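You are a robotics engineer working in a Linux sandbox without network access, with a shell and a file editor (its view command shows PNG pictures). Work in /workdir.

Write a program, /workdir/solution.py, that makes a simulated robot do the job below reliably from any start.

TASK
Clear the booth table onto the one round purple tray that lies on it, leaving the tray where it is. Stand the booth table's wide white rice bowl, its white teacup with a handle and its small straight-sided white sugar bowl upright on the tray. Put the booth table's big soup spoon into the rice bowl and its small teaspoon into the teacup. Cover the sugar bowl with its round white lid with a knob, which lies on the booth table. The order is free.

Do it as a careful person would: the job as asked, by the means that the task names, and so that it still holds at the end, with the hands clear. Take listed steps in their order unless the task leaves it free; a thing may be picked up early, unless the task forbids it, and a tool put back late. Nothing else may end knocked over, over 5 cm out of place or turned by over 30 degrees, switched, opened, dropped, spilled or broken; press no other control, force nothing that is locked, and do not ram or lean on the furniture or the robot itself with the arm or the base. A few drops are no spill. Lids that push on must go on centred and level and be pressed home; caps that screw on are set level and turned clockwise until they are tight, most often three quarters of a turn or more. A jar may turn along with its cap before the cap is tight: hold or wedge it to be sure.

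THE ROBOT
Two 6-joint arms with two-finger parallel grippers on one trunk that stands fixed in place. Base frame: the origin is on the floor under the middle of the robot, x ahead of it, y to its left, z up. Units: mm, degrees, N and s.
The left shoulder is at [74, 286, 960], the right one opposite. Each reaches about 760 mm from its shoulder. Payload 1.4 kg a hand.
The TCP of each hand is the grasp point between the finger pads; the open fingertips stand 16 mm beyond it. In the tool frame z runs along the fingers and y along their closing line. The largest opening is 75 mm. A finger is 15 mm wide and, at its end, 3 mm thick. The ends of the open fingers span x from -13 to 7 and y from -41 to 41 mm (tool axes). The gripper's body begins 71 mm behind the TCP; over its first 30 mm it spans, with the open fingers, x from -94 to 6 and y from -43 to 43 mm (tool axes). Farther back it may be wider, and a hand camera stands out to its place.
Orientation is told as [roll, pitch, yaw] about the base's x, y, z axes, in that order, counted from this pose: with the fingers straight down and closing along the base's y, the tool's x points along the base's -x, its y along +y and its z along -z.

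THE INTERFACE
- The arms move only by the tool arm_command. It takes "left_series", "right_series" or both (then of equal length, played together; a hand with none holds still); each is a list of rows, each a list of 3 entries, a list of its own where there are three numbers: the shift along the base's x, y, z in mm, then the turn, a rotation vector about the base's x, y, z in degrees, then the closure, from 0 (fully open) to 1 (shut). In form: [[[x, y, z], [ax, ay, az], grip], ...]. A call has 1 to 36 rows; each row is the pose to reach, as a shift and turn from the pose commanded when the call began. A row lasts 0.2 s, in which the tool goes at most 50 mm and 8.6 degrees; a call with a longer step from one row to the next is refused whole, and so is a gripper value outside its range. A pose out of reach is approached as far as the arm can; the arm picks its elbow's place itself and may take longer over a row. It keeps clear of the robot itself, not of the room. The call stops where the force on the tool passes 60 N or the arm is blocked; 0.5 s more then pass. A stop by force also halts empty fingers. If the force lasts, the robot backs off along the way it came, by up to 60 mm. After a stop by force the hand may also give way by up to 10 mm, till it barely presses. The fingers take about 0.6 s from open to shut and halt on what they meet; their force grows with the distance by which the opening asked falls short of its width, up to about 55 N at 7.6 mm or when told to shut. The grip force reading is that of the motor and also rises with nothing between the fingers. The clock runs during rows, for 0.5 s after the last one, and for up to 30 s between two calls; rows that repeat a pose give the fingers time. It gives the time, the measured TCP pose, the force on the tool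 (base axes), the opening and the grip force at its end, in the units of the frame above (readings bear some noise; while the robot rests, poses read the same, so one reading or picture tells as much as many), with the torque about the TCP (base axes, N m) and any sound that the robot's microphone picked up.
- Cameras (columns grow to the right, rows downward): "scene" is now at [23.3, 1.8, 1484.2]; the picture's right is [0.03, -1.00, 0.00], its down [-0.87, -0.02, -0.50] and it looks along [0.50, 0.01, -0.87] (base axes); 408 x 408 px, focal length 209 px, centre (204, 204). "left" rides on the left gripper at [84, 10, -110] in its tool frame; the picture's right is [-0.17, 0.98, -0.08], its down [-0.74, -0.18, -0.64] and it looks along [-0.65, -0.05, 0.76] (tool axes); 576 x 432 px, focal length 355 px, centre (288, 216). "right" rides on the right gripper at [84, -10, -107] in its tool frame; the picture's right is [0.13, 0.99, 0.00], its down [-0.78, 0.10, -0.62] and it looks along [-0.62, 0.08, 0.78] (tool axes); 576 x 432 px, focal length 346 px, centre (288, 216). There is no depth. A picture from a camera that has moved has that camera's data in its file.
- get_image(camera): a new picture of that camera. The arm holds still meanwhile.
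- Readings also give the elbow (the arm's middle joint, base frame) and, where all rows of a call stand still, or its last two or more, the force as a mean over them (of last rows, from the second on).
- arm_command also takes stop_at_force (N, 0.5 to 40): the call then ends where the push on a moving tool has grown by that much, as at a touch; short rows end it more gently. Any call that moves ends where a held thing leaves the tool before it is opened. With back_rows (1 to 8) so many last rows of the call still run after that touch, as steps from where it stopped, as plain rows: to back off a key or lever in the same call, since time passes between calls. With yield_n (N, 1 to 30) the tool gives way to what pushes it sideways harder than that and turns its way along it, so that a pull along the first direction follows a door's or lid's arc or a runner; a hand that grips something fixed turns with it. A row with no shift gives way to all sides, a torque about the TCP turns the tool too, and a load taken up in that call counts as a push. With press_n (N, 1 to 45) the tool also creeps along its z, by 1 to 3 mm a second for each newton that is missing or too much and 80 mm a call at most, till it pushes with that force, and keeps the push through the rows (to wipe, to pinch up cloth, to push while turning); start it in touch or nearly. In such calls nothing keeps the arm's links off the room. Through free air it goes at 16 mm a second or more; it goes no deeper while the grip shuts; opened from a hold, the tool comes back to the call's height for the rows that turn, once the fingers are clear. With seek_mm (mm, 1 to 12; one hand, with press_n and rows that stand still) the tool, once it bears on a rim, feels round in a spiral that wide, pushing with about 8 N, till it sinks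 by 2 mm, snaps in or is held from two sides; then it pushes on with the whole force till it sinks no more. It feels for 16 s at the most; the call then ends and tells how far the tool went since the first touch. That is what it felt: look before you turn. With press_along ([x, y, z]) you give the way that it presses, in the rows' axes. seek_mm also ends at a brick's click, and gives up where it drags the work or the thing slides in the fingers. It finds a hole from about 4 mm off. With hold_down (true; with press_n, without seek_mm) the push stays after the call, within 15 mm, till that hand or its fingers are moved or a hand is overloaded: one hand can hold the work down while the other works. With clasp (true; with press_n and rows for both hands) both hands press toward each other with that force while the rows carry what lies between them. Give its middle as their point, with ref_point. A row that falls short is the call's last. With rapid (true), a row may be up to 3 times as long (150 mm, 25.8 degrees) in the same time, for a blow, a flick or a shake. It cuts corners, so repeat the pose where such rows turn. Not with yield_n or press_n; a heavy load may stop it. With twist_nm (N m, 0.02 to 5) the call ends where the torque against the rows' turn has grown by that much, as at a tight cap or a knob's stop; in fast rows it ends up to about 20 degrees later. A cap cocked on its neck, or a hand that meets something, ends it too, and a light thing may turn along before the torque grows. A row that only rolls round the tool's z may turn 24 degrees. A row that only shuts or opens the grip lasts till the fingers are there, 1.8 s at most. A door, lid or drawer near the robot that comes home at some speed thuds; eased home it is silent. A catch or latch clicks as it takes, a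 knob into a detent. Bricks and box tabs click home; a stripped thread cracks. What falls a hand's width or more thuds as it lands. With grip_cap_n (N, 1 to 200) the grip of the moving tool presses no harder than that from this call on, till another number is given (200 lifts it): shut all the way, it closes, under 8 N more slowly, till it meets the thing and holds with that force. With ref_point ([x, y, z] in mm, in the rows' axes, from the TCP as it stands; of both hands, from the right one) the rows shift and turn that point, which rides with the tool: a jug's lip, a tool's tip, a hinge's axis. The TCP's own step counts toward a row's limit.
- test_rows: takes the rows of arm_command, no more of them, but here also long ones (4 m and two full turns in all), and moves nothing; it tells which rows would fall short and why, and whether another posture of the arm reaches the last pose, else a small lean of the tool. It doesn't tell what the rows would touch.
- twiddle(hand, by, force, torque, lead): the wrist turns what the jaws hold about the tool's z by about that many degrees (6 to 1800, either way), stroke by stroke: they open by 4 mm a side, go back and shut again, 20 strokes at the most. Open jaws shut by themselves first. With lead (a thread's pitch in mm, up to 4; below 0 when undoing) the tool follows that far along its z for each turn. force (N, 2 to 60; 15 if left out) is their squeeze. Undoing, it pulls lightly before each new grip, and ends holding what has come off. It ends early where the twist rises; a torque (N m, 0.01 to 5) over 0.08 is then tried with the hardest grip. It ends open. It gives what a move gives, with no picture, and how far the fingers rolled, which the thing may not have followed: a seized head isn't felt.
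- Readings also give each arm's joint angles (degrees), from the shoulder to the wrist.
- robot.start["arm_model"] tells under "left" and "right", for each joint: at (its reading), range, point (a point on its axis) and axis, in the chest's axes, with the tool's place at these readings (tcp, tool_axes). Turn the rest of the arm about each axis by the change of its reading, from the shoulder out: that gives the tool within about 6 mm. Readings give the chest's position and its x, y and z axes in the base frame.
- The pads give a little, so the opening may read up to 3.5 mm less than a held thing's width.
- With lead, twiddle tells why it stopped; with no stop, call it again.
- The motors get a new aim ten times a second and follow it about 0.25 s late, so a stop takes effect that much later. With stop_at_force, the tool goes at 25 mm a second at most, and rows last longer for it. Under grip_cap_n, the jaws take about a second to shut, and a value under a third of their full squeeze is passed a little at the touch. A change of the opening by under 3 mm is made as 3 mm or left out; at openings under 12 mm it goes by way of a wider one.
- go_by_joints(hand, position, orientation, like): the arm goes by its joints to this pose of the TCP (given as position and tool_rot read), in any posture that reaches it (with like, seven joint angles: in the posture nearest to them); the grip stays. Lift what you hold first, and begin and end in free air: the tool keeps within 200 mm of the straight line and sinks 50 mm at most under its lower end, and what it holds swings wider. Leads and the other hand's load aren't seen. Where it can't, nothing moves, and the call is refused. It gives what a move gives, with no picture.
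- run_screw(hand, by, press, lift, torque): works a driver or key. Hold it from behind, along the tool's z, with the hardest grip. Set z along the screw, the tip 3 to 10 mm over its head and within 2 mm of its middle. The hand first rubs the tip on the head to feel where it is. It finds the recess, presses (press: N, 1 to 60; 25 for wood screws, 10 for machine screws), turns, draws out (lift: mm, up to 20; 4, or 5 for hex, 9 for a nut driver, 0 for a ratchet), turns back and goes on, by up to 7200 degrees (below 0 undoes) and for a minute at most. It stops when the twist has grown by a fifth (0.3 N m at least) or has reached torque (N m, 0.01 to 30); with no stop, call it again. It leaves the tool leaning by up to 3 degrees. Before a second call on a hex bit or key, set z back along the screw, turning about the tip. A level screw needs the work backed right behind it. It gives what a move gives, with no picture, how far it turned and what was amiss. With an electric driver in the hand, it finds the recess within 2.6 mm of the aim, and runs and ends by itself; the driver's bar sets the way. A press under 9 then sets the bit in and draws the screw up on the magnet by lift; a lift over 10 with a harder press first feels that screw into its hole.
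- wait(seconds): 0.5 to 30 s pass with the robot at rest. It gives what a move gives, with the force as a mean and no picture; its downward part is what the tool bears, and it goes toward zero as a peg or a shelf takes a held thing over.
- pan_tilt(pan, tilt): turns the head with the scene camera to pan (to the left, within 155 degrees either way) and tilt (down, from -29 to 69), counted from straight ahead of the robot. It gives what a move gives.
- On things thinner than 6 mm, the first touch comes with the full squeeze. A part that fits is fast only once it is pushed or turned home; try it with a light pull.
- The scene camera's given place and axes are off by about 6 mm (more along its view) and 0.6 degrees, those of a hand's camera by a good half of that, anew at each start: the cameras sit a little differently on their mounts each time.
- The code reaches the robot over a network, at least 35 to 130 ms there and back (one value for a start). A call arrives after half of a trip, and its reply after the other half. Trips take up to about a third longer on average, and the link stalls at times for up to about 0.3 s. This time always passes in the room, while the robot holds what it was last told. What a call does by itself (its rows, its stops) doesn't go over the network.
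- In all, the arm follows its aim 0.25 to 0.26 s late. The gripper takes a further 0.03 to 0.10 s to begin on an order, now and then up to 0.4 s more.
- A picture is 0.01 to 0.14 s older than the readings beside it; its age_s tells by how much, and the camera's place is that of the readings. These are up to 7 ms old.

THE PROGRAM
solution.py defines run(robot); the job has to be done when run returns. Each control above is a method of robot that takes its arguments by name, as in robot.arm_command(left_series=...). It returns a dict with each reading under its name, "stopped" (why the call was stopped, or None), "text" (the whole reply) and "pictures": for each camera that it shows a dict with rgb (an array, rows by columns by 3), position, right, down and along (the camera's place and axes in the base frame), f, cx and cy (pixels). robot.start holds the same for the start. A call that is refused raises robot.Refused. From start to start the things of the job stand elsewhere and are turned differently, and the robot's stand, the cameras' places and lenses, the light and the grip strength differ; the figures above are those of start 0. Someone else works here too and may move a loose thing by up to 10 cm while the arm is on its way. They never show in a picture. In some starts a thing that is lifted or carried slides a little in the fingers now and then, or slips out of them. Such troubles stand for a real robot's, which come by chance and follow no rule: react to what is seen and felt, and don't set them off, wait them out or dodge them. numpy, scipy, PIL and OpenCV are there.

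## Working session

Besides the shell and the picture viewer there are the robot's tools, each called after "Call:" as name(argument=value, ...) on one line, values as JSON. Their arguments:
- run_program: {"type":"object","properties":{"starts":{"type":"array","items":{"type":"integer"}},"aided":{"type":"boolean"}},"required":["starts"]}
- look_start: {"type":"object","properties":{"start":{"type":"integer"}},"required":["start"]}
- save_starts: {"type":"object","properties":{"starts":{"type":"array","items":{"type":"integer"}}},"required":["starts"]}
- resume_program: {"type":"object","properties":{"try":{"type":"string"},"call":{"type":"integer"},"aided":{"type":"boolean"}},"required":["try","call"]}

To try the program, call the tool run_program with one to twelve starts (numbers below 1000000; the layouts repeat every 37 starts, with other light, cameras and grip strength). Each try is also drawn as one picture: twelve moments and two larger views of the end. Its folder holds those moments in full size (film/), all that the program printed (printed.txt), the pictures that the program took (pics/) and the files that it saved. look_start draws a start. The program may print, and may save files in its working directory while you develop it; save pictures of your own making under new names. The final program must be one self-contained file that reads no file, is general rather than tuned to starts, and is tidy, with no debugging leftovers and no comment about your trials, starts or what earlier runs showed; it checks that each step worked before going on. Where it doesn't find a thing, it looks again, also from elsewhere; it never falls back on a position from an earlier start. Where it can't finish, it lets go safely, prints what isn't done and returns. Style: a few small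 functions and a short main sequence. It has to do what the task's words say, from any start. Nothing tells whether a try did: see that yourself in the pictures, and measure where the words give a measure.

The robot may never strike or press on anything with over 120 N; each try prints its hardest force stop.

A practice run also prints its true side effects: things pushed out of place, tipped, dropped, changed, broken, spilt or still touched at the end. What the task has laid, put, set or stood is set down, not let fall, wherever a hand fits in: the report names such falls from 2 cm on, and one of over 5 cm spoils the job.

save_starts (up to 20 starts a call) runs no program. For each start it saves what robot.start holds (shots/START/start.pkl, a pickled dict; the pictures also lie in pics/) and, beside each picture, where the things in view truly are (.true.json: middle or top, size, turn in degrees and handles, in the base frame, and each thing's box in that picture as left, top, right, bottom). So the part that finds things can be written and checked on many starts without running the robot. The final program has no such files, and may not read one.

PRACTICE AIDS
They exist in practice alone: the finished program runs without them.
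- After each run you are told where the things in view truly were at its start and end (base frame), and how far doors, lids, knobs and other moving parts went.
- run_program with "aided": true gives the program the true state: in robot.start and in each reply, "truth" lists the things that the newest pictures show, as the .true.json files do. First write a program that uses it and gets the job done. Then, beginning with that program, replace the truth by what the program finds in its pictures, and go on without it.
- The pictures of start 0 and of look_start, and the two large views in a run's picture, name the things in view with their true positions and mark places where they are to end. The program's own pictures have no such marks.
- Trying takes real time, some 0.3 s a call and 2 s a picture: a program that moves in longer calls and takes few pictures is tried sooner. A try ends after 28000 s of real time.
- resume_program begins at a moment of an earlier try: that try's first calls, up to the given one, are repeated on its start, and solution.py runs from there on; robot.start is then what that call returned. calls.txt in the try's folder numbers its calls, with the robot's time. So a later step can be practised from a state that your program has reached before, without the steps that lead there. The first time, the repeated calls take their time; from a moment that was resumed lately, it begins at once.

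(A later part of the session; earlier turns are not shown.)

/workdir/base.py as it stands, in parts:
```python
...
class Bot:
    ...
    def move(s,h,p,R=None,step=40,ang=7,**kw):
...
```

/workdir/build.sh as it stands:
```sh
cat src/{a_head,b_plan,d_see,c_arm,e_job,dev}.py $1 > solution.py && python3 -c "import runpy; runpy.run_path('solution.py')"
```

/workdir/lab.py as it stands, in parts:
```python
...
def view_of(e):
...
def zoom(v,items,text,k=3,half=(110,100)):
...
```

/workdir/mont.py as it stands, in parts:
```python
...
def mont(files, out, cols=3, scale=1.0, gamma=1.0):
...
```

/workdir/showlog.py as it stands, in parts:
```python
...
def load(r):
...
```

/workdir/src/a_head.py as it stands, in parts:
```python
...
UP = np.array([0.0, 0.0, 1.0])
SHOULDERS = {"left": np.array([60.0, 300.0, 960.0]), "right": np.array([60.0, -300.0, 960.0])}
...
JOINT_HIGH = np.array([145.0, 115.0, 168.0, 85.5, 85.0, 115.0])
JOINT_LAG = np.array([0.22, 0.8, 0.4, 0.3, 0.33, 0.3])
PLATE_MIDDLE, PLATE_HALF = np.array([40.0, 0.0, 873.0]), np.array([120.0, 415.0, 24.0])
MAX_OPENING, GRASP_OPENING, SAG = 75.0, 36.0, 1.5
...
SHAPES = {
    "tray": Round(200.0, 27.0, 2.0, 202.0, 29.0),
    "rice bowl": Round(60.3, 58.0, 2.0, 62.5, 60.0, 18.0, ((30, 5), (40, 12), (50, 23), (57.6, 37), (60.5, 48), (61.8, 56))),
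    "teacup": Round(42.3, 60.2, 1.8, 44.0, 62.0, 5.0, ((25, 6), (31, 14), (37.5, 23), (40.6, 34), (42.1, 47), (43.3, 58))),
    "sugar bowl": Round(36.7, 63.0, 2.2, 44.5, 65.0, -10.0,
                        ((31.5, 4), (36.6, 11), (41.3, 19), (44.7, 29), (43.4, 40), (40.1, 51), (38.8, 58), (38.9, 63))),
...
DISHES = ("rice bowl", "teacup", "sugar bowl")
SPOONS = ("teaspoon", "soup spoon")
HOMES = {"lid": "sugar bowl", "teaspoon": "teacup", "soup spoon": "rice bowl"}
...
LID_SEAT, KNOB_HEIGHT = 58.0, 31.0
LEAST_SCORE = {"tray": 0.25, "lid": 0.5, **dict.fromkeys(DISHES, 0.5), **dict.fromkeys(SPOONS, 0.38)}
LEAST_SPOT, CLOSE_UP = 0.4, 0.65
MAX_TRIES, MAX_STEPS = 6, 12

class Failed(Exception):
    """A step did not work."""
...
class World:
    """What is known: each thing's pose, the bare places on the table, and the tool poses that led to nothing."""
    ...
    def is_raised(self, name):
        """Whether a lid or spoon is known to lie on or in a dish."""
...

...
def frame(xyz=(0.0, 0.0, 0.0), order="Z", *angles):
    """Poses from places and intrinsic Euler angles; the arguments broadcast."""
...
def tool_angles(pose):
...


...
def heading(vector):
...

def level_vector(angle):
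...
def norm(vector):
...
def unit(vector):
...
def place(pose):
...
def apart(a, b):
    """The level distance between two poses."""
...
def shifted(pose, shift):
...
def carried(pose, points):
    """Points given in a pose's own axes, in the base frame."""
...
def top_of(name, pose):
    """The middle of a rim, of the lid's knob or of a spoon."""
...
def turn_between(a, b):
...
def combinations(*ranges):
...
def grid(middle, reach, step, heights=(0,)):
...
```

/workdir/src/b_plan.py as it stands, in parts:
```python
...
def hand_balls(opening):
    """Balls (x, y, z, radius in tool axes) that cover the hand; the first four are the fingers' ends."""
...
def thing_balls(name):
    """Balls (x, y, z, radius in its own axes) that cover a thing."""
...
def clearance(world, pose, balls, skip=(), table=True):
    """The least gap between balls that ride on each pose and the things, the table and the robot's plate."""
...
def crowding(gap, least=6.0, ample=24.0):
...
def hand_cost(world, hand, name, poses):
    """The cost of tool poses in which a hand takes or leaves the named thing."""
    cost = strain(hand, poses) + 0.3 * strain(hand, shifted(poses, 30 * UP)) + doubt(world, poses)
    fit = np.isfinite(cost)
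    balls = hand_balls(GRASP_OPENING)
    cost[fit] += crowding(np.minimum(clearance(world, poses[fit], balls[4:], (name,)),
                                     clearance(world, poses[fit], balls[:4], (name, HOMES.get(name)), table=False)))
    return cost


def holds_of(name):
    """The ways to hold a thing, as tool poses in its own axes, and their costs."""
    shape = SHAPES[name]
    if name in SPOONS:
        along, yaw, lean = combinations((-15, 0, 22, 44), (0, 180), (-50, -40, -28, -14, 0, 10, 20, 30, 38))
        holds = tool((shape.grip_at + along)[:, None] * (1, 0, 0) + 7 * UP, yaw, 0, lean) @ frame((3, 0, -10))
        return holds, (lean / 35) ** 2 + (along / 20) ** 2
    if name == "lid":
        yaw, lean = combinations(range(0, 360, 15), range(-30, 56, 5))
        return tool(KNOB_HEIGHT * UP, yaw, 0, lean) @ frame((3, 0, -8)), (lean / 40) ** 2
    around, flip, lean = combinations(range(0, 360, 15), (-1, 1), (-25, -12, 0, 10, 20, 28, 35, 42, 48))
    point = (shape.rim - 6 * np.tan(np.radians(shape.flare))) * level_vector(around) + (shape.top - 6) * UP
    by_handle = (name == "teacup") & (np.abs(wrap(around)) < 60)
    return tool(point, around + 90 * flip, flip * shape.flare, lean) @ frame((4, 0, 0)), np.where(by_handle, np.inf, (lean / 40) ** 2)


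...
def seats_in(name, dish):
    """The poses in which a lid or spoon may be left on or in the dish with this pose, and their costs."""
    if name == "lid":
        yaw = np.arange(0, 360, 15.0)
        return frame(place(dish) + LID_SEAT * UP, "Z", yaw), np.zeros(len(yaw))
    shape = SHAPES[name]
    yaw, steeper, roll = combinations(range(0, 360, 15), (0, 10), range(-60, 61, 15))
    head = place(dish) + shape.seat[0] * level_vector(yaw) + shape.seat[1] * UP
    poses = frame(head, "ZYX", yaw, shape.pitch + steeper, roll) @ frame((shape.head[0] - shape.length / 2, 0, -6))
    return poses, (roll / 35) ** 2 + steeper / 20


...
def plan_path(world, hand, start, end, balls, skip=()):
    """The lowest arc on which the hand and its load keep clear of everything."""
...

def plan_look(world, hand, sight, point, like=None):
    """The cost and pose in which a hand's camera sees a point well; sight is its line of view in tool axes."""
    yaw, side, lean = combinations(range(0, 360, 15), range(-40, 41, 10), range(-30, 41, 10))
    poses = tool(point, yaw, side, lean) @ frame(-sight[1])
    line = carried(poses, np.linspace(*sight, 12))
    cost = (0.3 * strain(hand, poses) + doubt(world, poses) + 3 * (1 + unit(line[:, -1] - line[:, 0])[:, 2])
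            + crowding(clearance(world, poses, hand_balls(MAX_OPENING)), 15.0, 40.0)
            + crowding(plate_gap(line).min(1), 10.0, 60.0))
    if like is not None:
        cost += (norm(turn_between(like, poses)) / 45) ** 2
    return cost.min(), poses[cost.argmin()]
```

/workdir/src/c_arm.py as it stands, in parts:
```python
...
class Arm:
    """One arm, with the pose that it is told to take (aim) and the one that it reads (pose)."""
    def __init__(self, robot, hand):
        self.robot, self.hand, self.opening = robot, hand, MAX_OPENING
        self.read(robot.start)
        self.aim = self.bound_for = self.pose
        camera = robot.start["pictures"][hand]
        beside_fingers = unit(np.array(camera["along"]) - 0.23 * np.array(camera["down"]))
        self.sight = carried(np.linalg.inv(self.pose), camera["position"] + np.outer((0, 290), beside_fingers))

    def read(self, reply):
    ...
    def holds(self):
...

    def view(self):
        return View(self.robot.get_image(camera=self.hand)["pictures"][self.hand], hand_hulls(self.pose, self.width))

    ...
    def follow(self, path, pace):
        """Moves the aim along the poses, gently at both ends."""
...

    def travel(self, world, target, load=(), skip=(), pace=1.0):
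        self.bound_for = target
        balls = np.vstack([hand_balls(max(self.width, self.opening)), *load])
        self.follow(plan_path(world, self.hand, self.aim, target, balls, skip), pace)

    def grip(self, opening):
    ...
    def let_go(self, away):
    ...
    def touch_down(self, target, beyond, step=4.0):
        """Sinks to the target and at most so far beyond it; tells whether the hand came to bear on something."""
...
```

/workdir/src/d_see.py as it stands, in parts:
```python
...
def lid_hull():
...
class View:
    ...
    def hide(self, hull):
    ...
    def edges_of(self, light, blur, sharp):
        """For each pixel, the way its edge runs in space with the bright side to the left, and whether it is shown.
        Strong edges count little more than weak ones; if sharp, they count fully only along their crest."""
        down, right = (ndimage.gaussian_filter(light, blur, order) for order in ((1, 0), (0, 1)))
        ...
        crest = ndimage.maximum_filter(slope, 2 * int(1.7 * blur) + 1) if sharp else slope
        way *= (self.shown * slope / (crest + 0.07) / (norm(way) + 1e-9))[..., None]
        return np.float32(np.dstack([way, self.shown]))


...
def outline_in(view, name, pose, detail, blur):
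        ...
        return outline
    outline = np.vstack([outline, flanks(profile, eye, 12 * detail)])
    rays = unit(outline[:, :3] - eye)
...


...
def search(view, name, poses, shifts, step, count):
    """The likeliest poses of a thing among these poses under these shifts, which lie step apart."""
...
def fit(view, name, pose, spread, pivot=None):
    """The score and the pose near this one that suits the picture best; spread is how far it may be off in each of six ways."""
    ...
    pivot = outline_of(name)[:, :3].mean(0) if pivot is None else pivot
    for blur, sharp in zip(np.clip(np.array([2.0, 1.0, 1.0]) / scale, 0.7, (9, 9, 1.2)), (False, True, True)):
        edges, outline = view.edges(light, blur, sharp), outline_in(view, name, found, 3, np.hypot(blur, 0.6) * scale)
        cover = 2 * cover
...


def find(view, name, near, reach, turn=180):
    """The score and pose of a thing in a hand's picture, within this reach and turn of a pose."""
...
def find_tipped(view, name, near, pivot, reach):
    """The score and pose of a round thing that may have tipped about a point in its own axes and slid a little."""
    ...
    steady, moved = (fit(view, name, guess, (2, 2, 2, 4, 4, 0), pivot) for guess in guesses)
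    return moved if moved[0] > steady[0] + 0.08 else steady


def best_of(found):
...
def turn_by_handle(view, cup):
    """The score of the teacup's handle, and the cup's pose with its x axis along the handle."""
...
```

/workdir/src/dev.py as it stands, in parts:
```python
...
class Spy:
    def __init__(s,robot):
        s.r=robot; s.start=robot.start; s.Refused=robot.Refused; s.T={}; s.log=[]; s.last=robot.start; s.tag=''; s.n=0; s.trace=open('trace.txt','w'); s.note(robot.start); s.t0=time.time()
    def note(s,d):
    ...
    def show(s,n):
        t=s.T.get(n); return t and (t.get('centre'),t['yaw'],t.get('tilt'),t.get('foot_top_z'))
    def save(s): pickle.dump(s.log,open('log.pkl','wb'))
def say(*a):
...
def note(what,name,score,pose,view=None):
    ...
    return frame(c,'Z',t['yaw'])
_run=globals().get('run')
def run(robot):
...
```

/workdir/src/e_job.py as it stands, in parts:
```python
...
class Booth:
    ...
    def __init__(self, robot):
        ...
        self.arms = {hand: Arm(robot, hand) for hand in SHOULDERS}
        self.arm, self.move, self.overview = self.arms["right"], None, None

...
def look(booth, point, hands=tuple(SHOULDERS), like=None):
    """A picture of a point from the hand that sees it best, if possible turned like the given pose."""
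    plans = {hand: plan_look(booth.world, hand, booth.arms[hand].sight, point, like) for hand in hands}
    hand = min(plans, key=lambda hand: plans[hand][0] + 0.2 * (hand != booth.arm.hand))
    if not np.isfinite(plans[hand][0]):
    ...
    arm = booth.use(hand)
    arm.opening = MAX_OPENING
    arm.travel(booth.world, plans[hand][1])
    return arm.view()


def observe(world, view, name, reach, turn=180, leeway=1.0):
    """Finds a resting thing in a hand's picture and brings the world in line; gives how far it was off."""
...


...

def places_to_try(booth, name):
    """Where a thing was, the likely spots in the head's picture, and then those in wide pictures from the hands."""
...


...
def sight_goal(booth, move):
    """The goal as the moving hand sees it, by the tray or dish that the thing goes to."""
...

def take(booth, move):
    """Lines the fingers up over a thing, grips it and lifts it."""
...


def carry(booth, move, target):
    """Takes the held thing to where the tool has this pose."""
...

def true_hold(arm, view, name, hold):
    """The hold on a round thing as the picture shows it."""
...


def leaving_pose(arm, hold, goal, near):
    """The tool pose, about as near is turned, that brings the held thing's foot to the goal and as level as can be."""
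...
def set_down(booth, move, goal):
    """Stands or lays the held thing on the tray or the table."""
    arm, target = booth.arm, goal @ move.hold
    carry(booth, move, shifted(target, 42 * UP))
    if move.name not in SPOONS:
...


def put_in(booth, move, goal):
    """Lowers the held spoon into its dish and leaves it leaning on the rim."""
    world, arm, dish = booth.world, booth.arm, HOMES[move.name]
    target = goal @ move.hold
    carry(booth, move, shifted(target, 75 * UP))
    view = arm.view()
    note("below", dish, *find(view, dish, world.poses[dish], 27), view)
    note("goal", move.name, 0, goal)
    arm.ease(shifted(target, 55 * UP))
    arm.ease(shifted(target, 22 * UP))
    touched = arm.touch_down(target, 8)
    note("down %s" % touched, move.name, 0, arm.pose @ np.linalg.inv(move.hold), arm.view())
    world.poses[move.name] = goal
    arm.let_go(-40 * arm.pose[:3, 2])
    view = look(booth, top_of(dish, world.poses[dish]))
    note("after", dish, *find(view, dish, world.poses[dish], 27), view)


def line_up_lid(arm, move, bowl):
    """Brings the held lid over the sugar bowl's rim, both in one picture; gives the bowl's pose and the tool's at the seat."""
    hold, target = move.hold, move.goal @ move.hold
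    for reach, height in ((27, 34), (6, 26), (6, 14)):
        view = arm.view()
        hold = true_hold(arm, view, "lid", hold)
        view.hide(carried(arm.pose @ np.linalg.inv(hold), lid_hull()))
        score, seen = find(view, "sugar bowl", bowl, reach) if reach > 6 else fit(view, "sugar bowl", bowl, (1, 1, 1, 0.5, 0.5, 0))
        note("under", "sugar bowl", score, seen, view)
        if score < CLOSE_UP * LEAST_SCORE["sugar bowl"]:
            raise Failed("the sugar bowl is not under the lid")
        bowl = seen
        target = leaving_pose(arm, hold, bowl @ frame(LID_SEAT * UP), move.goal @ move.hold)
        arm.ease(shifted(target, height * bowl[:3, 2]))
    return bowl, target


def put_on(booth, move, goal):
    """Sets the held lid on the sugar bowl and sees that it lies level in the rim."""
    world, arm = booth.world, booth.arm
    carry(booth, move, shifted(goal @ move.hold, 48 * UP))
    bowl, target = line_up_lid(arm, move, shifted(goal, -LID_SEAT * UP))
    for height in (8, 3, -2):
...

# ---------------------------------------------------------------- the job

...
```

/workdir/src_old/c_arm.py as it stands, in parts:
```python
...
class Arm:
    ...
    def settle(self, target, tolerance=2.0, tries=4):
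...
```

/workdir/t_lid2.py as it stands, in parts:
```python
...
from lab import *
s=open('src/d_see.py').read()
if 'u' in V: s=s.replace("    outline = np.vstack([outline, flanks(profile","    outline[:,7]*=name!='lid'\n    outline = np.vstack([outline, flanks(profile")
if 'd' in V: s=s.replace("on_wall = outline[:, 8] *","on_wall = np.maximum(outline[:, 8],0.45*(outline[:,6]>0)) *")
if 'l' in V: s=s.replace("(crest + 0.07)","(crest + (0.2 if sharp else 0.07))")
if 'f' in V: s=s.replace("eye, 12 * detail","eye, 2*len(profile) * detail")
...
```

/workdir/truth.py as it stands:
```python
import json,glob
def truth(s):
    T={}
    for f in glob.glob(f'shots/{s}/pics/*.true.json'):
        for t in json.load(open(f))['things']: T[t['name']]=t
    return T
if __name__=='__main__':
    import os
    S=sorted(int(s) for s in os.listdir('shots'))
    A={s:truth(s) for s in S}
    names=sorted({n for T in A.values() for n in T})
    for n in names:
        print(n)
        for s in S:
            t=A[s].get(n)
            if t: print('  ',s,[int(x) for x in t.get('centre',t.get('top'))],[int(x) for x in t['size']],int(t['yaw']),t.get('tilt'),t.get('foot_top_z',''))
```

```bash
cd /workdir && cp src/d_see.py /tmp/d_see_before.py && (python3 t_spoon.py 0 > /tmp/s0_old & python3 t_spoon.py 1 > /tmp/s1_old; wait) && python3 - <<'EOF'
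s=open('src/d_see.py').read()
s=s.replace("(crest + 0.07)","(crest + (0.2 if sharp else 0.07))")
s=s.replace("eye, 12 * detail","eye, 2 * len(profile) * detail")
s=s.replace('''    for blur, sharp in zip(np.clip(np.array([2.0, 1.0, 1.0]) / scale, 0.7, (9, 9, 1.2)), (False, True, True)):
''','''    blurs = np.array([min(0.6 * spread[0], 2.0), min(0.4 * spread[0], 1.0), 1.0])
    for blur, sharp in zip(np.clip(blurs / scale, 0.7, (9, 9, 1.2)), (spread[0] > 2, True, True)):
''')
s=s.replace('''    return moved if moved[0] > steady[0] + 0.08 else steady
''','''    return polished(view, name, moved[1] if moved[0] > steady[0] + 0.08 else steady[1])


def polished(view, name, pose):
    """The best of several close fits along the line of view, the way in which a picture tells least."""
    toward = unit(view.eye - top_of(name, pose))
    return best_of(fit(view, name, shifted(pose, nearer * toward), (1, 1, 1, 2, 2, 0)) for nearer in (-3, 0, 2, 5))
''')
open('src/d_see.py','w').write(s)
EOF
cat t_spoon.py; (python3 t_spoon.py 0 > /tmp/s0 & python3 t_spoon.py 1 > /tmp/s1; wait); paste <(cut -c1-95 /tmp/s1_old) <(cut -c20-95 /tmp/s1) | head -50
```

```text
from t_marks import *
ims=[]; rng=np.random.default_rng(1); S={0:[],1:[]}
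for i,(r,e,n) in enumerate(cases()):
    if i%2!=int(sys.argv[1]): continue
    v=view_of(e); T=true_pose(n,e['T'][n],750); c=v.pixels(place(T)[None])[0].astype(int)
    if not(60<c[0]<516 and 0<c[1]<432): continue
    near=norm(v.eye-place(T))<230
    N=shifted(T,rng.normal(0,5,3))@frame((0,0,0),'Z',rng.normal(0,2))
    t=time.time(); s,P=find(v,n,N,*((21,10) if near else (60,180))); t=time.time()-t
    sf=max(find(v,n,shifted(N,k*(50 if near else 110)*N[:3,1]),*((21,10) if near else (60,180)))[0] for k in (-1,1))
    dy=wrap(heading(P[:3,0])-heading(T[:3,0])); S[near].append((s,sf,*((place(P)-place(T))@T[:3,:3]),dy,t))
    im=draw(v,[(n,P,(0,255,0))],'',1,False)[::-1,::-1]; R=min(int(105/v.scale(place(T))),215); c=np.clip(c,R,(576-R,432-R))
    im=cv2.resize(cv2.getRectSubPix(np.ascontiguousarray(im),(2*R,2*R),tuple(map(float,c))),(300,300)); cv2.putText(im,'%s %d %.2f %.0f'%(r[14:],e['n'],s,dy),(3,18),0,0.65,(0,255,255),2); ims.append((s+0.1*near-abs(dy)/40,im))
np.set_printoptions(precision=2)
for k in S: a=np.array(S[k]); print(k,len(a),'true',np.sort(a[:,0])[:6],'false',np.sort(a[:,1])[-6:],'\n  mean',a[:,2:].mean(0),'std',a[:,2:].std(0),'max',abs(a[:,2:]).max(0))
mont([i for s,i in sorted(ims,key=lambda a:a[0])[:6]],'v/s%s.png'%sys.argv[1],6)
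Still running in the background as job /tmp/bash_jobs.1000/e1b013671354 (pid 4164).
```

```bash
cd /workdir && cat /tmp/s0_old /tmp/s1_old; echo; cat /tmp/s0 /tmp/s1; python3 -c "
import cv2,numpy as np; cv2.imwrite('v/a.png',np.vstack([cv2.imread('v/s0.png'),cv2.imread('v/s1.png')]))"
```

```text
0 29 true [0.49 0.5  0.51 0.51 0.51 0.53] false [0.28 0.28 0.31 0.32 0.33 0.36] 
  mean [-2.33  0.06 -1.41  0.21  2.49] std [8.16 6.17 5.32 1.6  0.15] max [17.95 17.12 12.77  3.84  2.86]
1 16 true [0.34 0.35 0.35 0.35 0.36 0.36] false [0.15 0.15 0.15 0.18 0.19 0.19] 
  mean [-1.38 -2.66 -4.38 -1.25  1.1 ] std [8.58 8.16 6.49 3.81 0.05] max [20.56 16.69 11.6   9.42  1.25]
0 23 true [0.28 0.47 0.49 0.5  0.5  0.51] false [0.25 0.27 0.29 0.31 0.35 0.49] 
  mean [-6.33 -0.75 -1.04  0.    2.42] std [10.26  7.33  4.93  1.64  0.11] max [31.11 18.14  9.42  3.72  2.6 ]
1 23 true [0.26 0.29 0.29 0.35 0.35 0.39] false [0.15 0.18 0.18 0.19 0.24 0.32] 
  mean [-4.08 -2.71 -7.02 -0.2   1.06] std [6.98 5.81 5.53 2.95 0.06] max [20.06 15.55 17.93  9.36  1.22]

0 29 true [0.48 0.49 0.5  0.51 0.53 0.53] false [0.27 0.28 0.31 0.32 0.33 0.35] 
  mean [-1.67  0.27 -1.86  0.22  2.9 ] std [8.12 6.45 5.29 1.57 0.15] max [15.68 17.37 12.66  3.83  3.26]
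1 16 true [0.32 0.33 0.34 0.35 0.35 0.37] false [0.14 0.14 0.15 0.17 0.17 0.2 ] 
  mean [-1.21 -2.61 -5.38 -1.1   1.28] std [6.36 8.38 3.73 3.74 0.07] max [19.79 16.49  9.93  9.39  1.41]
0 23 true [0.29 0.46 0.49 0.49 0.5  0.5 ] false [0.27 0.28 0.28 0.31 0.35 0.5 ] 
  mean [-6.06 -0.54 -1.35 -0.02  2.93] std [10.51  7.76  4.25  1.7   0.13] max [30.86 18.2   8.06  4.28  3.18]
1 23 true [0.24 0.29 0.29 0.33 0.36 0.39] false [0.16 0.16 0.18 0.18 0.22 0.32] 
  mean [-1.94 -3.04 -6.36 -0.55  1.26] std [7.17 6.4  5.53 3.23 0.08] max [17.27 16.47 19.3   8.95  1.41]
```

View /workdir/v/a.png

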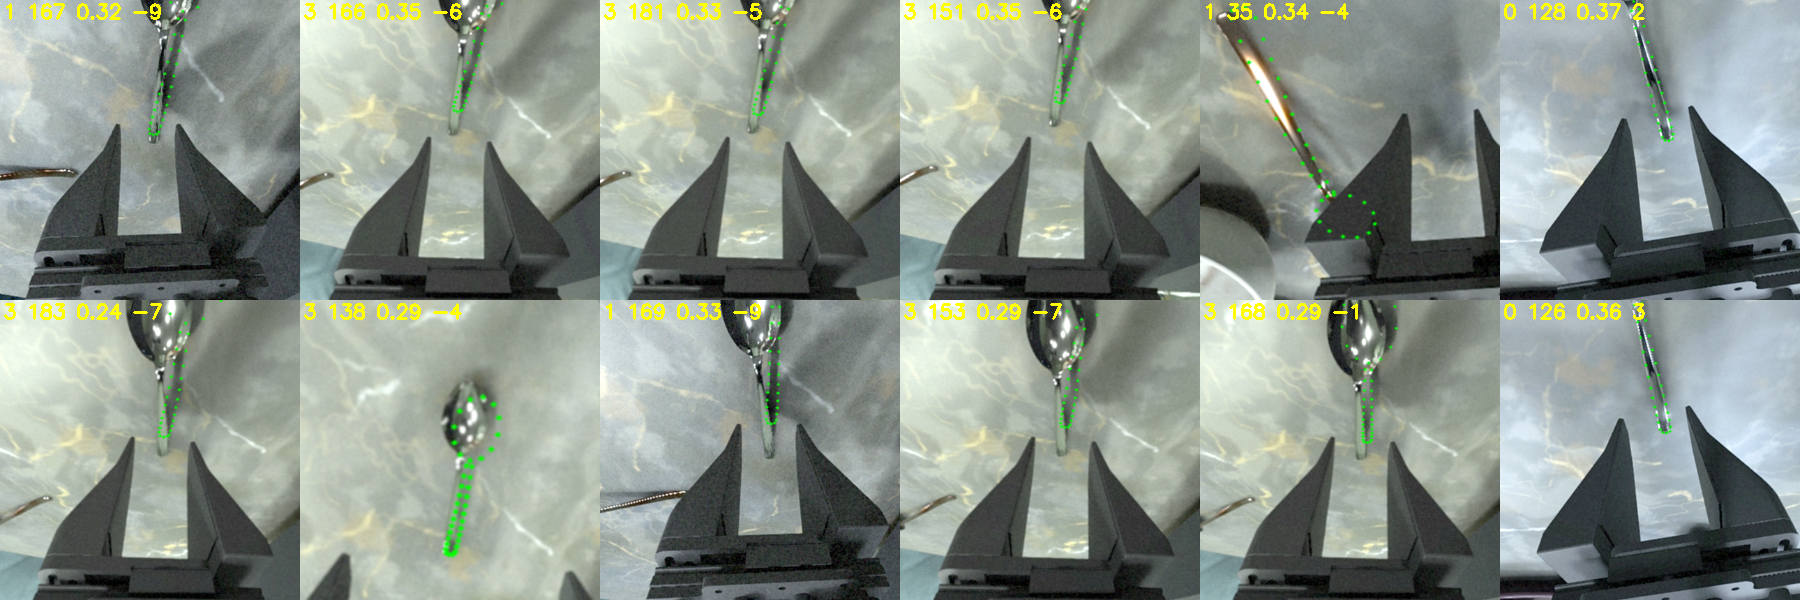

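```bash
cd /workdir && cat > t_in.py <<'EOF'
from lab import *
def find_inside(view, name, dish):
    shape = SHAPES[name]
    yaw, pitch = combinations(range(0, 360, 4), shape.pitch + np.array([-14, -6, 2]))
    poses = frame(place(dish) + (shape.seat[1] - 10) * UP, "ZY", yaw, pitch) @ frame((shape.head[0] - shape.length / 2, 0, -6))
    return best_of(fit(view, name, guess, (4, 3, 3, 8, 3, 2)) for guess in search(view, name, poses, grid(0, 24, 3), 3, 2))
ims=[]
for r in sorted(glob.glob('runs/'+sys.argv[1])):
    for e in load(r):
        for n,P,s,w in e['found']:
            if e['cam']!='scene' and n in('teacup','rice bowl') and (w=='after' or (w=='observe' and e['n']>100 and e['T'][n]['centre'][0]>560)):
                v=view_of(e)
                if norm(v.eye-place(P))<270: continue
                sp=[k for k,h in HOMES.items() if h==n][0]; t=time.time(); sc,Q=find_inside(v,sp,P)
                print(r[9:],e['n'],w,sp,'%.2f'%sc,place(Q)-place(P),'pitch %.0f'%-np.degrees(np.arcsin(Q[2,0])),'%.1fs'%(time.time()-t))
                ims.append((w,zoom(v,[(n,P,(0,255,0)),(sp,Q,(0,0,255))],'%s %d %.2f'%(r[9:],e['n'],sc),2,(115,115))))
mont([i for w,i in sorted(ims,key=lambda a:a[0])][:8],'v/a.png',4)
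EOF
python3 t_in.py '013_*'
```

```text
start0 122 observe teaspoon 0.36 [-43.3  19.7  51.9] pitch 36 1.1s
start0 156 after teaspoon 0.46 [ 20.2 -23.6  45.2] pitch 34 1.0s
start0 163 observe soup spoon 0.26 [-68.1   1.5  50.2] pitch 40 1.1s
start0 193 after soup spoon 0.48 [50.  26.1 34.7] pitch 23 1.1s
start1 163 observe teaspoon 0.27 [-48.4 -15.9  48.5] pitch 35 1.0s
start1 196 after teaspoon 0.48 [29.9  9.4 46.7] pitch 35 1.0s
start1 204 observe soup spoon 0.16 [-53.2  24.6  49.9] pitch 39 1.0s
start1 233 after soup spoon 0.47 [-36.  -35.6  41.6] pitch 28 1.0s
start3 136 observe teaspoon 0.34 [  1.9 -66.1  51.2] pitch 36 1.0s
start3 147 observe teaspoon 0.24 [-19.7 -64.   52.4] pitch 36 1.0s
start3 162 observe teaspoon 0.24 [-21.9 -65.3  53.7] pitch 35 1.0s
start3 177 observe teaspoon 0.26 [-23.1 -69.1  55.6] pitch 35 1.0s
start3 220 observe soup spoon 0.16 [-43.2 -45.7  38.3] pitch 17 1.0s
start3 245 after soup spoon 0.53 [-0.2 53.4 34.8] pitch 24 1.0s
```

View /workdir/v/a.png

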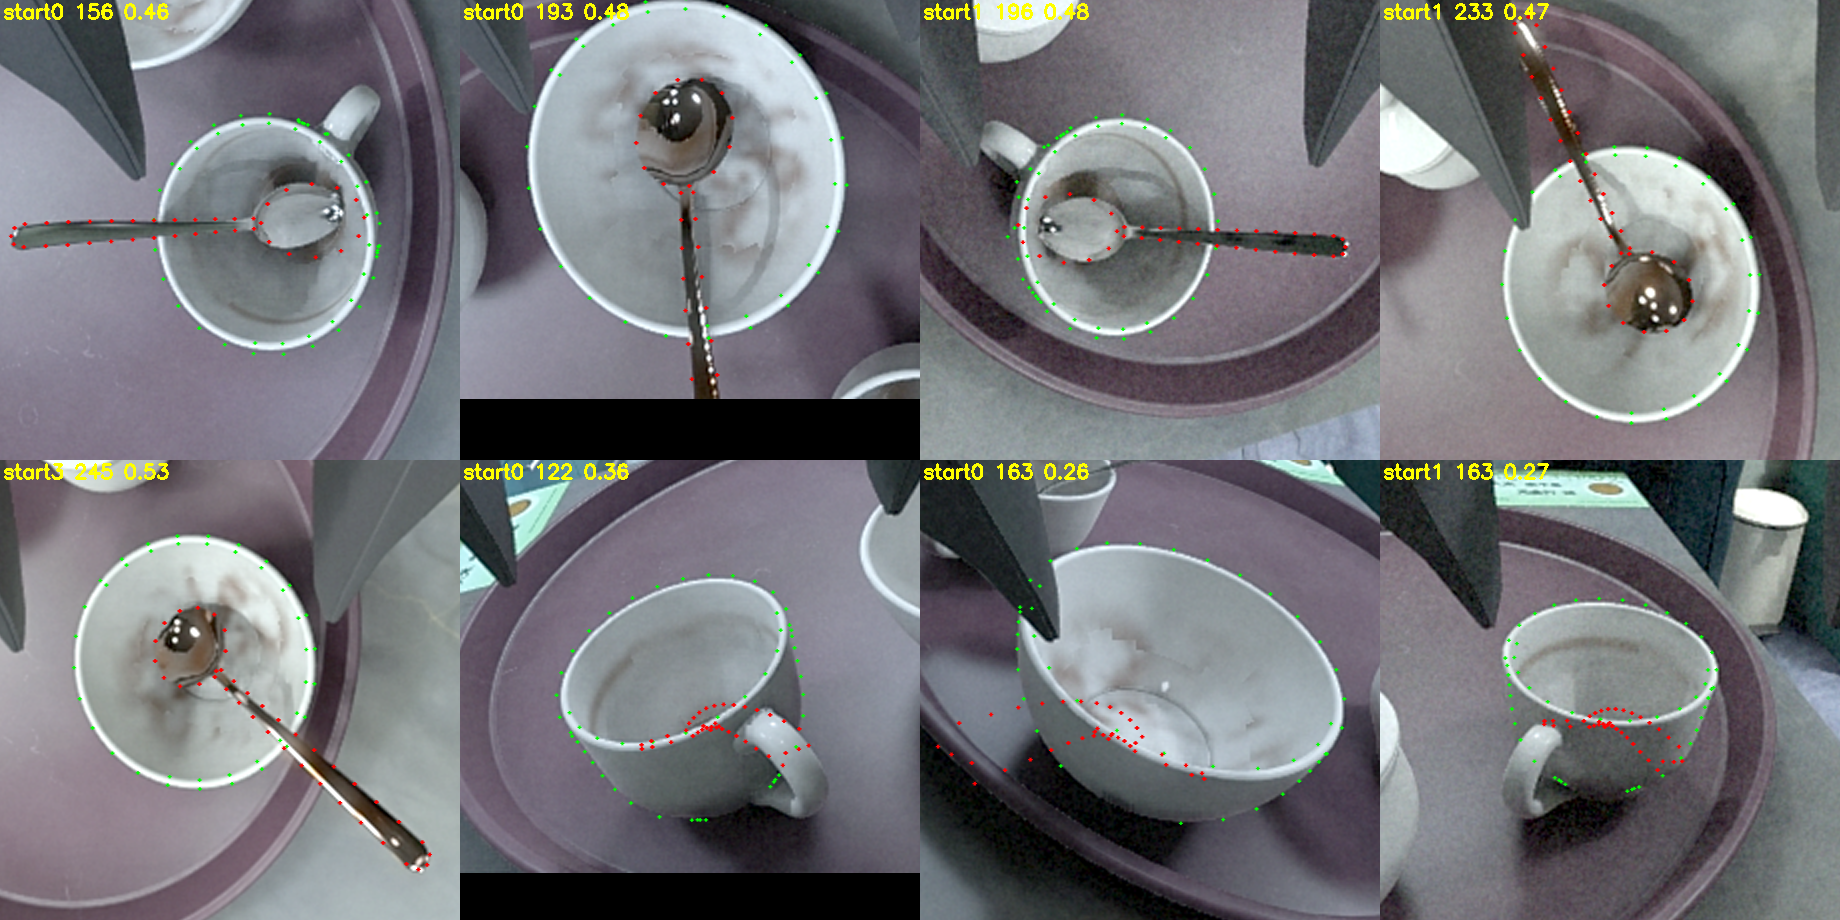

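```bash
cd /workdir && cp -r src src_013 && python3 - <<'EOF'
def sub(f,*pairs):
    s=open(f).read()
    for a,b in zip(pairs[::2],pairs[1::2]):
        assert s.count(a)==1,(f,a,s.count(a))
        s=s.replace(a,b)
    open(f,'w').write(s)
open('ed.py','w').write('''def sub(f,*pairs):
    f='src/'+f+'.py'; s=open(f).read()
    for a,b in zip(pairs[::2],pairs[1::2]):
        assert s.count(a)==1,(f,a,s.count(a))
        s=s.replace(a,b)
    open(f,'w').write(s)
def swap(f,start,end,text):
    f='src/'+f+'.py'; s=open(f).read(); i=s.index(start); j=s.index(end,i) if end else len(s)
    open(f,'w').write(s[:i]+text+s[j:])
''')
from ed import *
sub('a_head','[0.22, 0.8, 0.4, 0.3, 0.33, 0.3]','[0.21, 0.85, 0.5, 0.4, 0.33, 0.3]','MAX_TRIES, MAX_STEPS = 6, 12','MAX_TRIES, MAX_STEPS = 6, 16')
sub('b_plan','''    cost[fit] += crowding(np.minimum(clearance(world, poses[fit], balls[4:], (name,)),
                                     clearance(world, poses[fit], balls[:4], (name, HOMES.get(name)), table=False)))
''','''    cost[fit] += crowding(np.min([clearance(world, poses[fit], balls[4:], (name,)),
                                  clearance(world, poses[fit], balls[:4], (name, HOMES.get(name)), table=False),
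                                  clearance(World(), shifted(poses[fit], 30 * UP), balls, table=False) - 4], 0))
''','@ frame((3, 0, -8)), (lean / 40) ** 2','@ frame((3, 0, -5)), ((lean - 10) / 30) ** 2',
'(0, 10), range(-60, 61, 15))','(0, 8), range(-60, 61, 15))','steeper / 20','steeper / 8',
'''def plan_look(world, hand, sight, point, like=None):''','''def plan_look(world, hand, sight, balls, point, like=None):''',
'clearance(world, poses, hand_balls(MAX_OPENING))','clearance(world, poses, balls)',
'(norm(turn_between(like, poses)) / 45) ** 2','(norm(turn_between(like, poses)) / 60) ** 2')
sub('c_arm','''        self.aim = self.bound_for = self.pose
''','''        self.aim = self.bound_for = self.pose
        self.move = None
''','''    def view(self):
''','''    def balls(self):
        """Balls in tool axes that cover the hand and what it holds."""
        balls = hand_balls(max(self.width, self.opening))
        if not self.holds():
            return balls
        load = thing_balls(self.move.name)
        return np.vstack([balls, np.column_stack([carried(np.linalg.inv(self.move.hold), load[:, :3]), load[:, 3]])])

    def view(self):
''','''    def travel(self, world, target, load=(), skip=(), pace=1.0):
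        self.bound_for = target
        balls = np.vstack([hand_balls(max(self.width, self.opening)), *load])
        self.follow(plan_path(world, self.hand, self.aim, target, balls, skip), pace)
''','''    def settle(self, target):
        """Eases to a pose till the hand is right over or under it."""
        for _ in range(4):
            self.ease(target)
            if apart(self.pose, target) < 1.2:
                break

    def travel(self, world, target):
        """Goes clear of everything to a pose, more slowly with a load, and sees that the load is still there."""
        self.bound_for, load = target, (self.move.name,) if self.opening == 0 else ()
        if self.holds() or not load:
            self.follow(plan_path(world, self.hand, self.aim, target, self.balls(), load), 0.6 if load else 1.0)
        if load and not self.holds():
            raise Failed("the %s has left the fingers" % load)
''')
sub('d_see','''def polished(''','''def find_inside(view, name, dish):
    """The score and pose of a spoon that leans in the dish with this pose."""
    shape = SHAPES[name]
    yaw, pitch = combinations(range(0, 360, 4), shape.pitch + np.array([-14, -6, 2]))
    poses = frame(place(dish) + (shape.seat[1] - 10) * UP, "ZY", yaw, pitch) @ frame((shape.head[0] - shape.length / 2, 0, -6))
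    return best_of(fit(view, name, guess, (4, 3, 3, 8, 3, 2)) for guess in search(view, name, poses, grid(0, 24, 3), 3, 2))


def polished(''')
sub('e_job','''        self.arm, self.move, self.overview = self.arms["right"], None, None''','''        self.arm, self.overview = self.arms["right"], None''',
'''    plans = {hand: plan_look(booth.world, hand, booth.arms[hand].sight, point, like) for hand in hands}
''','''    arms = [booth.arms[hand] for hand in hands]
    for arm in arms:
        arm.opening = arm.opening and MAX_OPENING
    plans = {arm.hand: plan_look(booth.world, arm.hand, arm.sight, arm.balls(), point, like) for arm in arms}
''','''    arm.opening = MAX_OPENING
''','')
swap('e_job','def observe(','def places_to_try','''def sighted(view, name, near, reach, turn=180, leeway=1.0):
    """The pose of a thing that has to be in a hand's picture."""
    score, pose = find(view, name, near, reach, turn)
    note("observe", name, score, pose, view)
    if score < leeway * LEAST_SCORE[name]:
        raise Failed("the %s is not where it was" % name)
    return pose


def observe(world, view, name, reach, leeway=1.0):
    """Finds a round thing at rest in a hand's picture and brings the world in line; gives how far it was off."""
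    known = world.poses[name]
    shift = top_of(name, sighted(view, name, known, reach, leeway=leeway)) - top_of(name, known)
    world.shift(shift if norm(shift[:2]) < 28 or name == "tray" else shift * UP)
    world.poses[name] = shifted(known, shift)
    return norm(shift[:2])


def inspect(booth, name, hands=tuple(SHOULDERS), like=None):
    """Looks at a resting thing from above and notes its pose."""
    world = booth.world
    view = look(booth, top_of(name, world.poses[name]), hands, like)
    if name in SPOONS:
        pose = sighted(view, name, shifted(world.poses[name], (world.table - world.poses[name][2, 3]) * UP), 60)
        world.poses[name] = frame(place(pose), "Z", heading(pose[:3, 0]))
    else:
        observe(world, view, name, 60)
    if name == "teacup":
        score, world.poses[name] = turn_by_handle(view, world.poses[name])
        note("handle", name, score, world.poses[name])


''')
swap('e_job','def take(','def true_hold','''def reach_round(world, arm, move):
    """Lines the fingers up over a rim or the lid's knob; gives the tool pose in which they grip it."""
    observe(world, arm.view(), move.name, 27, CLOSE_UP)
    arm.ease(shifted(world.poses[move.name] @ move.grasp, 28 * UP))
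    if observe(world, arm.view(), move.name, 15, CLOSE_UP) > 14:
        raise Failed("the %s has moved" % move.name)
    return world.poses[move.name] @ move.grasp


def reach_spoon(world, arm, move):
    """Lines the fingers up over a handle and feels for the table; gives the tool pose in which they grip it."""
    view, known = arm.view(), world.poses[move.name]
    pinch = carried(move.hold, np.array([(-3, 0, 10)]))
    seen, expected = carried(np.array([sighted(view, move.name, known, 24, 10, 0.55), known]), pinch)[:, 0] - view.eye
    grasp = shifted(known @ move.grasp, seen * expected[2] / seen[2] - expected)
    if not arm.touch_down(grasp, 28):
        raise Failed("the fingers did not meet the table at the %s" % move.name)
    grasp[2, 3] = arm.pose[2, 3] + 1
    return grasp


def take(booth, move):
    """Brings the open fingers round a thing, grips it and lifts it."""
    world, arm, name = booth.world, booth.arm, move.name
    arm.move, arm.opening = move, GRASP_OPENING
    arm.travel(world, shifted(world.poses[name] @ move.grasp, (25 if name in SPOONS else 36) * UP))
    grasp = (reach_spoon if name in SPOONS else reach_round)(world, arm, move)
    arm.ease(grasp)
    arm.grip(0)
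    note("gripped %.1f" % arm.width, name, 0, arm.pose @ np.linalg.inv(move.hold))
    if not arm.holds():
        raise Failed("the fingers missed the %s" % name)
    world.poses[name] = grasp @ np.linalg.inv(move.hold)
    arm.ease(shifted(grasp, 28 * UP))


''')
sub('e_job','carry(booth, move, shifted(target, 42 * UP))','arm.travel(booth.world, shifted(target, 42 * UP))')
swap('e_job','def put_in(','# ---------------------------------------------------------------- the job','''def put_in(booth, move, goal):
    """Lowers the held spoon into its dish, leaves it leaning on the rim and sees that it is there."""
    world, arm, dish = booth.world, booth.arm, HOMES[move.name]
    target = goal @ move.hold
    arm.travel(world, shifted(target, 70 * UP))
    note("goal", move.name, 0, goal)
    arm.settle(shifted(target, 50 * UP))
    arm.ease(shifted(target, 22 * UP))
    touched = arm.touch_down(target, 16)
    note("down %s" % touched, move.name, 0, arm.pose @ np.linalg.inv(move.hold), arm.view())
    world.poses[move.name] = goal
    arm.let_go(-40 * arm.pose[:3, 2])
    view = look(booth, top_of(dish, world.poses[dish]))
    del world.poses[move.name]
    observe(world, view, dish, 36)
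    score, pose = find_inside(view, move.name, world.poses[dish])
    note("inside", move.name, score, pose, view)
    if score < 0.85 * LEAST_SCORE[move.name]:
        raise Failed("the %s is not in the %s" % (move.name, dish))
    world.poses[move.name] = pose


def line_up_lid(arm, move, bowl):
    """Brings the held lid over the sugar bowl's rim, both in one picture; gives the bowl's pose and the tool's at the seat."""
    hold = move.hold
    for first, height in ((True, 34), (False, 13)):
        view = arm.view()
        hold = true_hold(arm, view, "lid", hold)
        view.hide(carried(arm.pose @ np.linalg.inv(hold), lid_hull()))
        seen = sighted(view, "sugar bowl", bowl, 27 if first else 9, leeway=CLOSE_UP)
        if not first:
            seen = shifted(bowl, top_of("sugar bowl", seen) - top_of("sugar bowl", bowl))
        score, bowl = fit(view, "sugar bowl", seen, (1, 1, 1, 0.4, 0.4, 0))
        note("under", "sugar bowl", score, bowl, view)
        target = leaving_pose(arm, hold, bowl @ frame(LID_SEAT * UP), move.goal @ move.hold)
        target = shifted(target, (arm.pose - target)[2, 3] * (bowl[:3, 2] - UP))
        arm.settle(shifted(target, height * UP))
    return bowl, target


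def put_on(booth, move, goal):
    """Sets the held lid on the sugar bowl, jiggles it into the rim and sees that it lies there."""
    world, arm = booth.world, booth.arm
    arm.travel(world, shifted(goal @ move.hold, 48 * UP))
    bowl, target = line_up_lid(arm, move, shifted(goal, -LID_SEAT * UP))
    lid_at(arm, target)
    arm.ease(shifted(target, 3 * UP), 0.1)
    lid_at(arm, target)
    for aside in [0 * UP, *3.5 * level_vector(np.arange(0, 360, 60.0)), 0 * UP]:
        arm.ease(shifted(target, aside + np.clip((arm.pose - target)[2, 3] - 4, -7, 0) * UP), 0.1)
        lid_at(arm, target)
    world.shift(place(bowl) - place(world.poses["sugar bowl"]))
    world.poses["lid"] = frame(place(bowl) + LID_SEAT * UP)
    arm.let_go(28 * UP)
    view = arm.view()
    score, lid = find_tipped(view, "lid", bowl @ frame(LID_SEAT * UP), SHAPES["lid"].height * UP, 15)
    rise = np.linalg.inv(bowl @ frame(LID_SEAT * UP)) @ lid
    gape = rise[2, 3] + SHAPES["lid"].rim * norm(rise[2, :2])
    note("seated", "lid", score, lid, view)
    say("   lid gape %.1f score %.2f" % (gape, score), place(rise), np.subtract(SPY.show("lid")[0], SPY.show("sugar bowl")[0]) if SPY.T else "")
    if score < CLOSE_UP * LEAST_SCORE["lid"] or gape > 4:
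        raise Failed("the lid does not lie in the sugar bowl's rim")


def carry_out(booth, move):
    """Looks at the thing and at its goal with the hand that moves it, takes it and leaves it."""
    world, name, planned = booth.world, move.name, booth.world.poses[move.name]
    goal = sight_goal(booth, move) if move.final and name not in SPOONS and not world.is_raised(name) else None
    inspect(booth, name, [move.hand], planned @ move.grasp)
    if apart(planned, world.poses[name]) > 40 or norm(turn_between(planned, world.poses[name])) > 25:
        raise Failed("the %s has moved" % name)
    take(booth, move)
    if goal is None:
        goal = shifted(move.goal, place(world.poses[name] @ move.hold) - place(planned @ move.grasp))
    if name in DISHES or not move.final:
        set_down(booth, move, goal)
    elif name in SPOONS:
        put_in(booth, move, sight_goal(booth, move))
    else:
        put_on(booth, move, goal)


def recover(booth):
    """After a step has failed: puts back what the hand still holds, else lowers it where it is, and lifts the hand."""
    world, arm = booth.world, booth.arm
    world.failed.append(arm.bound_for)
    with suppress(Failed):
        if arm.holds():
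            set_down(booth, arm.move, world.poses[arm.move.name])
    with suppress(Failed):
        if arm.holds():
            arm.touch_down(arm.pose, arm.pose[2, 3] - world.table)
    with suppress(Failed):
        arm.let_go(30 * UP)


''')
sub('dev',"_run=globals().get('run')",'''def lid_at(arm,target):
    if SPY.T:
        R=frame((0,0,0),'Z',tool_angles(target)[0])[:3,:3]
        say('   lid at',(place(arm.pose)-place(target))@R,'true',(np.subtract(SPY.show('lid')[0],SPY.show('sugar bowl')[0])-44*UP)@R,SPY.show('lid')[2],SPY.show('sugar bowl'))
_ease=Arm.ease
def ease(s,target,pace=0.2):
    p,a=s.pose,s.aim; _ease(s,target,pace)
    if 'SPY' in globals(): SPY.eases.append((SPY.n,s.hand,s.move.name if s.holds() else '',p,a,target,s.aim,s.pose))
Arm.ease=ease
_run=globals().get('run')''',"s.log=[];","s.log=[]; s.eases=[];","def save(s): pickle.dump(s.log,open('log.pkl','wb'))","def save(s): pickle.dump(s.log,open('log.pkl','wb')); pickle.dump(s.eases,open('eases.pkl','wb'))")
EOF
bash build.sh; cat simplan.py
```

```text
import sys,time,json
exec(open('src/a_head.py').read()+open('src/b_plan.py').read())
from truth import truth
NAMES={'used rice bowl':'rice bowl','used teacup':'teacup','sugar bowl':'sugar bowl','sugar bowl lid':'lid','used soup spoon':'soup spoon','teaspoon':'teaspoon','tray':'tray','serving tray':'tray'}
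def world_of(T):
    z=min(t['foot_top_z'][0] for n,t in T.items() if n in NAMES and 'foot_top_z' in t); w=World()
    for n,t in T.items():
        if n in NAMES:
            c=np.array(t.get('centre',t.get('top'))); c[2]=z
            if 'cup' in n: c-=13*level_vector(t['yaw'])
            w.poses[NAMES[n]]=frame(c,'Z',t['yaw'])
    return w
def bare(w):
    P=np.vstack([place(p)+(SHAPES[n].radius if n not in SPOONS else 15)*level_vector(np.arange(0,360,45.)) for n,p in w.poses.items()])
    G=grid(place(w.poses['tray']),650,50); w.bare=G[(spatial.Delaunay(P[:,:2]).find_simplex(G[:,:2])>=0)&(norm(G-place(w.poses['tray']))>260)]
def desc(h,T): 
    a=tool_angles(T); o=place(T)-SHOULDERS[h]
    return 'r%d yaw%d side%d lean%d el%d'%(norm(o[:2]),wrap(a[0]-heading(o)),a[1],a[2],joints_of(h,T)[2])
def sim(w,verbose=True):
    todo=list(DISHES)+list(HOMES); worst=0; relays=0
    for it in range(14):
        if not todo: break
        d=[n for n in todo if n in DISHES]
        m=plan_dish(w,d) if d else plan_move(w,todo[0],*seats_in(todo[0],w.poses[HOMES[todo[0]]]))
        if verbose or m.cost>5: print('   %-10s %-5s %5.1f %s | %s | %s | %d'%(m.name,m.hand,m.cost,'' if m.final else 'RELAY',desc(m.hand,w.poses[m.name]@m.grasp)+' at%d skew%d'%(m.hold[0,3],norm(turn_between(m.grasp,m.hold))),desc(m.hand,m.goal@m.hold),apart(m.goal,w.poses['tray'])))
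        worst=max(worst,m.cost)
        if not np.isfinite(m.cost): break
        w.poses[m.name]=m.goal
        if m.final: todo.remove(m.name)
        else: relays+=1
    return worst,relays,todo
if __name__=='__main__':
    T=tool([400,100,800],30,10,20); print(np.abs(pose_of('left',joints_of('left',T))-T).max(),tool_angles(T))
    for s in eval(sys.argv[1]):
        T={}
        for k in (s,s+37,s+74): T.update(truth(k))
        if s==15: T['sugar bowl lid']={'centre':[259,-746,769],'yaw':-2}
        if s==19: T['teaspoon']={'centre':[560,200,769],'yaw':-2}
        w=world_of(T); bare(w); t=time.time()
        try: print(s,sim(w,len(sys.argv)>2),'%.1fs'%(time.time()-t))
        except Failed as e: print(s,e)
```

```bash
cd /workdir && export OMP_NUM_THREADS=1 OPENBLAS_NUM_THREADS=1; (python3 simplan.py "range(0,14)" > /tmp/x & python3 simplan.py "range(14,27)" > /tmp/y; wait); cat /tmp/x /tmp/y | cut -c1-150
```

```text
2.2737367544323206e-13 [30. 10. 20.]
0 (np.float64(1.9824547686625844), 0, []) 11.4s
   teaspoon   left    5.1 RELAY | r286 yaw65 side0 lean-40 el97 at-3 skew0 | r309 yaw-44 side0 lean-40 el74 | 492
1 (np.float64(5.1392122325359235), 1, []) 21.1s
2 (np.float64(3.7729406871119666), 0, []) 17.7s
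3 (np.float64(4.0350875009585945), 1, []) 21.0s
4 (np.float64(3.1185679323398428), 0, []) 14.3s
5 (np.float64(1.954010252571575), 0, []) 21.5s
6 (np.float64(4.697443344304911), 1, []) 26.2s
7 (np.float64(4.689843953625961), 1, []) 24.4s
8 (np.float64(1.919494862329994), 0, []) 15.0s
9 (np.float64(4.330091925968697), 0, []) 15.9s
   teaspoon   left    6.2 RELAY | r161 yaw31 side0 lean-40 el117 at-3 skew0 | r272 yaw-46 side0 lean-40 el89 | 474
10 (np.float64(6.246847041242212), 1, []) 24.8s
11 (np.float64(1.1680222524783952), 0, []) 14.7s
12 (np.float64(1.9149357072858393), 0, []) 21.1s
13 (np.float64(4.957660382833998), 1, []) 26.0s
2.2737367544323206e-13 [30. 10. 20.]
14 (np.float64(1.4548038522531574), 0, []) 11.5s
15 (np.float64(2.148831941026274), 0, []) 21.0s
16 (np.float64(2.3324656583842223), 0, []) 11.3s
17 (np.float64(1.4269250414743366), 0, []) 22.6s
18 (np.float64(4.183293527919649), 1, []) 14.0s
   soup spoon left    5.2 RELAY | r284 yaw-111 side0 lean0 el134 at-45 skew0 | r294 yaw98 side0 lean0 el129 | 492
19 (np.float64(5.186270850044059), 1, []) 20.1s
20 (np.float64(0.16896194721115815), 0, []) 23.6s
   soup spoon left    6.2 RELAY | r571 yaw45 side0 lean30 el45 at-49 skew0 | r381 yaw5 side0 lean29 el127 | 364
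21 (np.float64(6.162776644566646), 1, []) 21.0s
22 (np.float64(4.039175514687155), 1, []) 21.7s
23 (np.float64(3.065124051510772), 0, []) 21.1s
   soup spoon left    6.5 RELAY | r531 yaw51 side0 lean20 el51 at-48 skew0 | r445 yaw2 side0 lean20 el96 | 335
24 (np.float64(6.486475368882347), 1, []) 21.5s
25 (np.float64(3.902283426983593), 0, []) 20.7s
   soup spoon right   5.6  | r615 yaw-120 side15 lean-14 el44 at-41 skew24 | r537 yaw89 side-12 lean21 el53 | 177
26 (np.float64(5.57258576571918), 0, []) 25.9s
```

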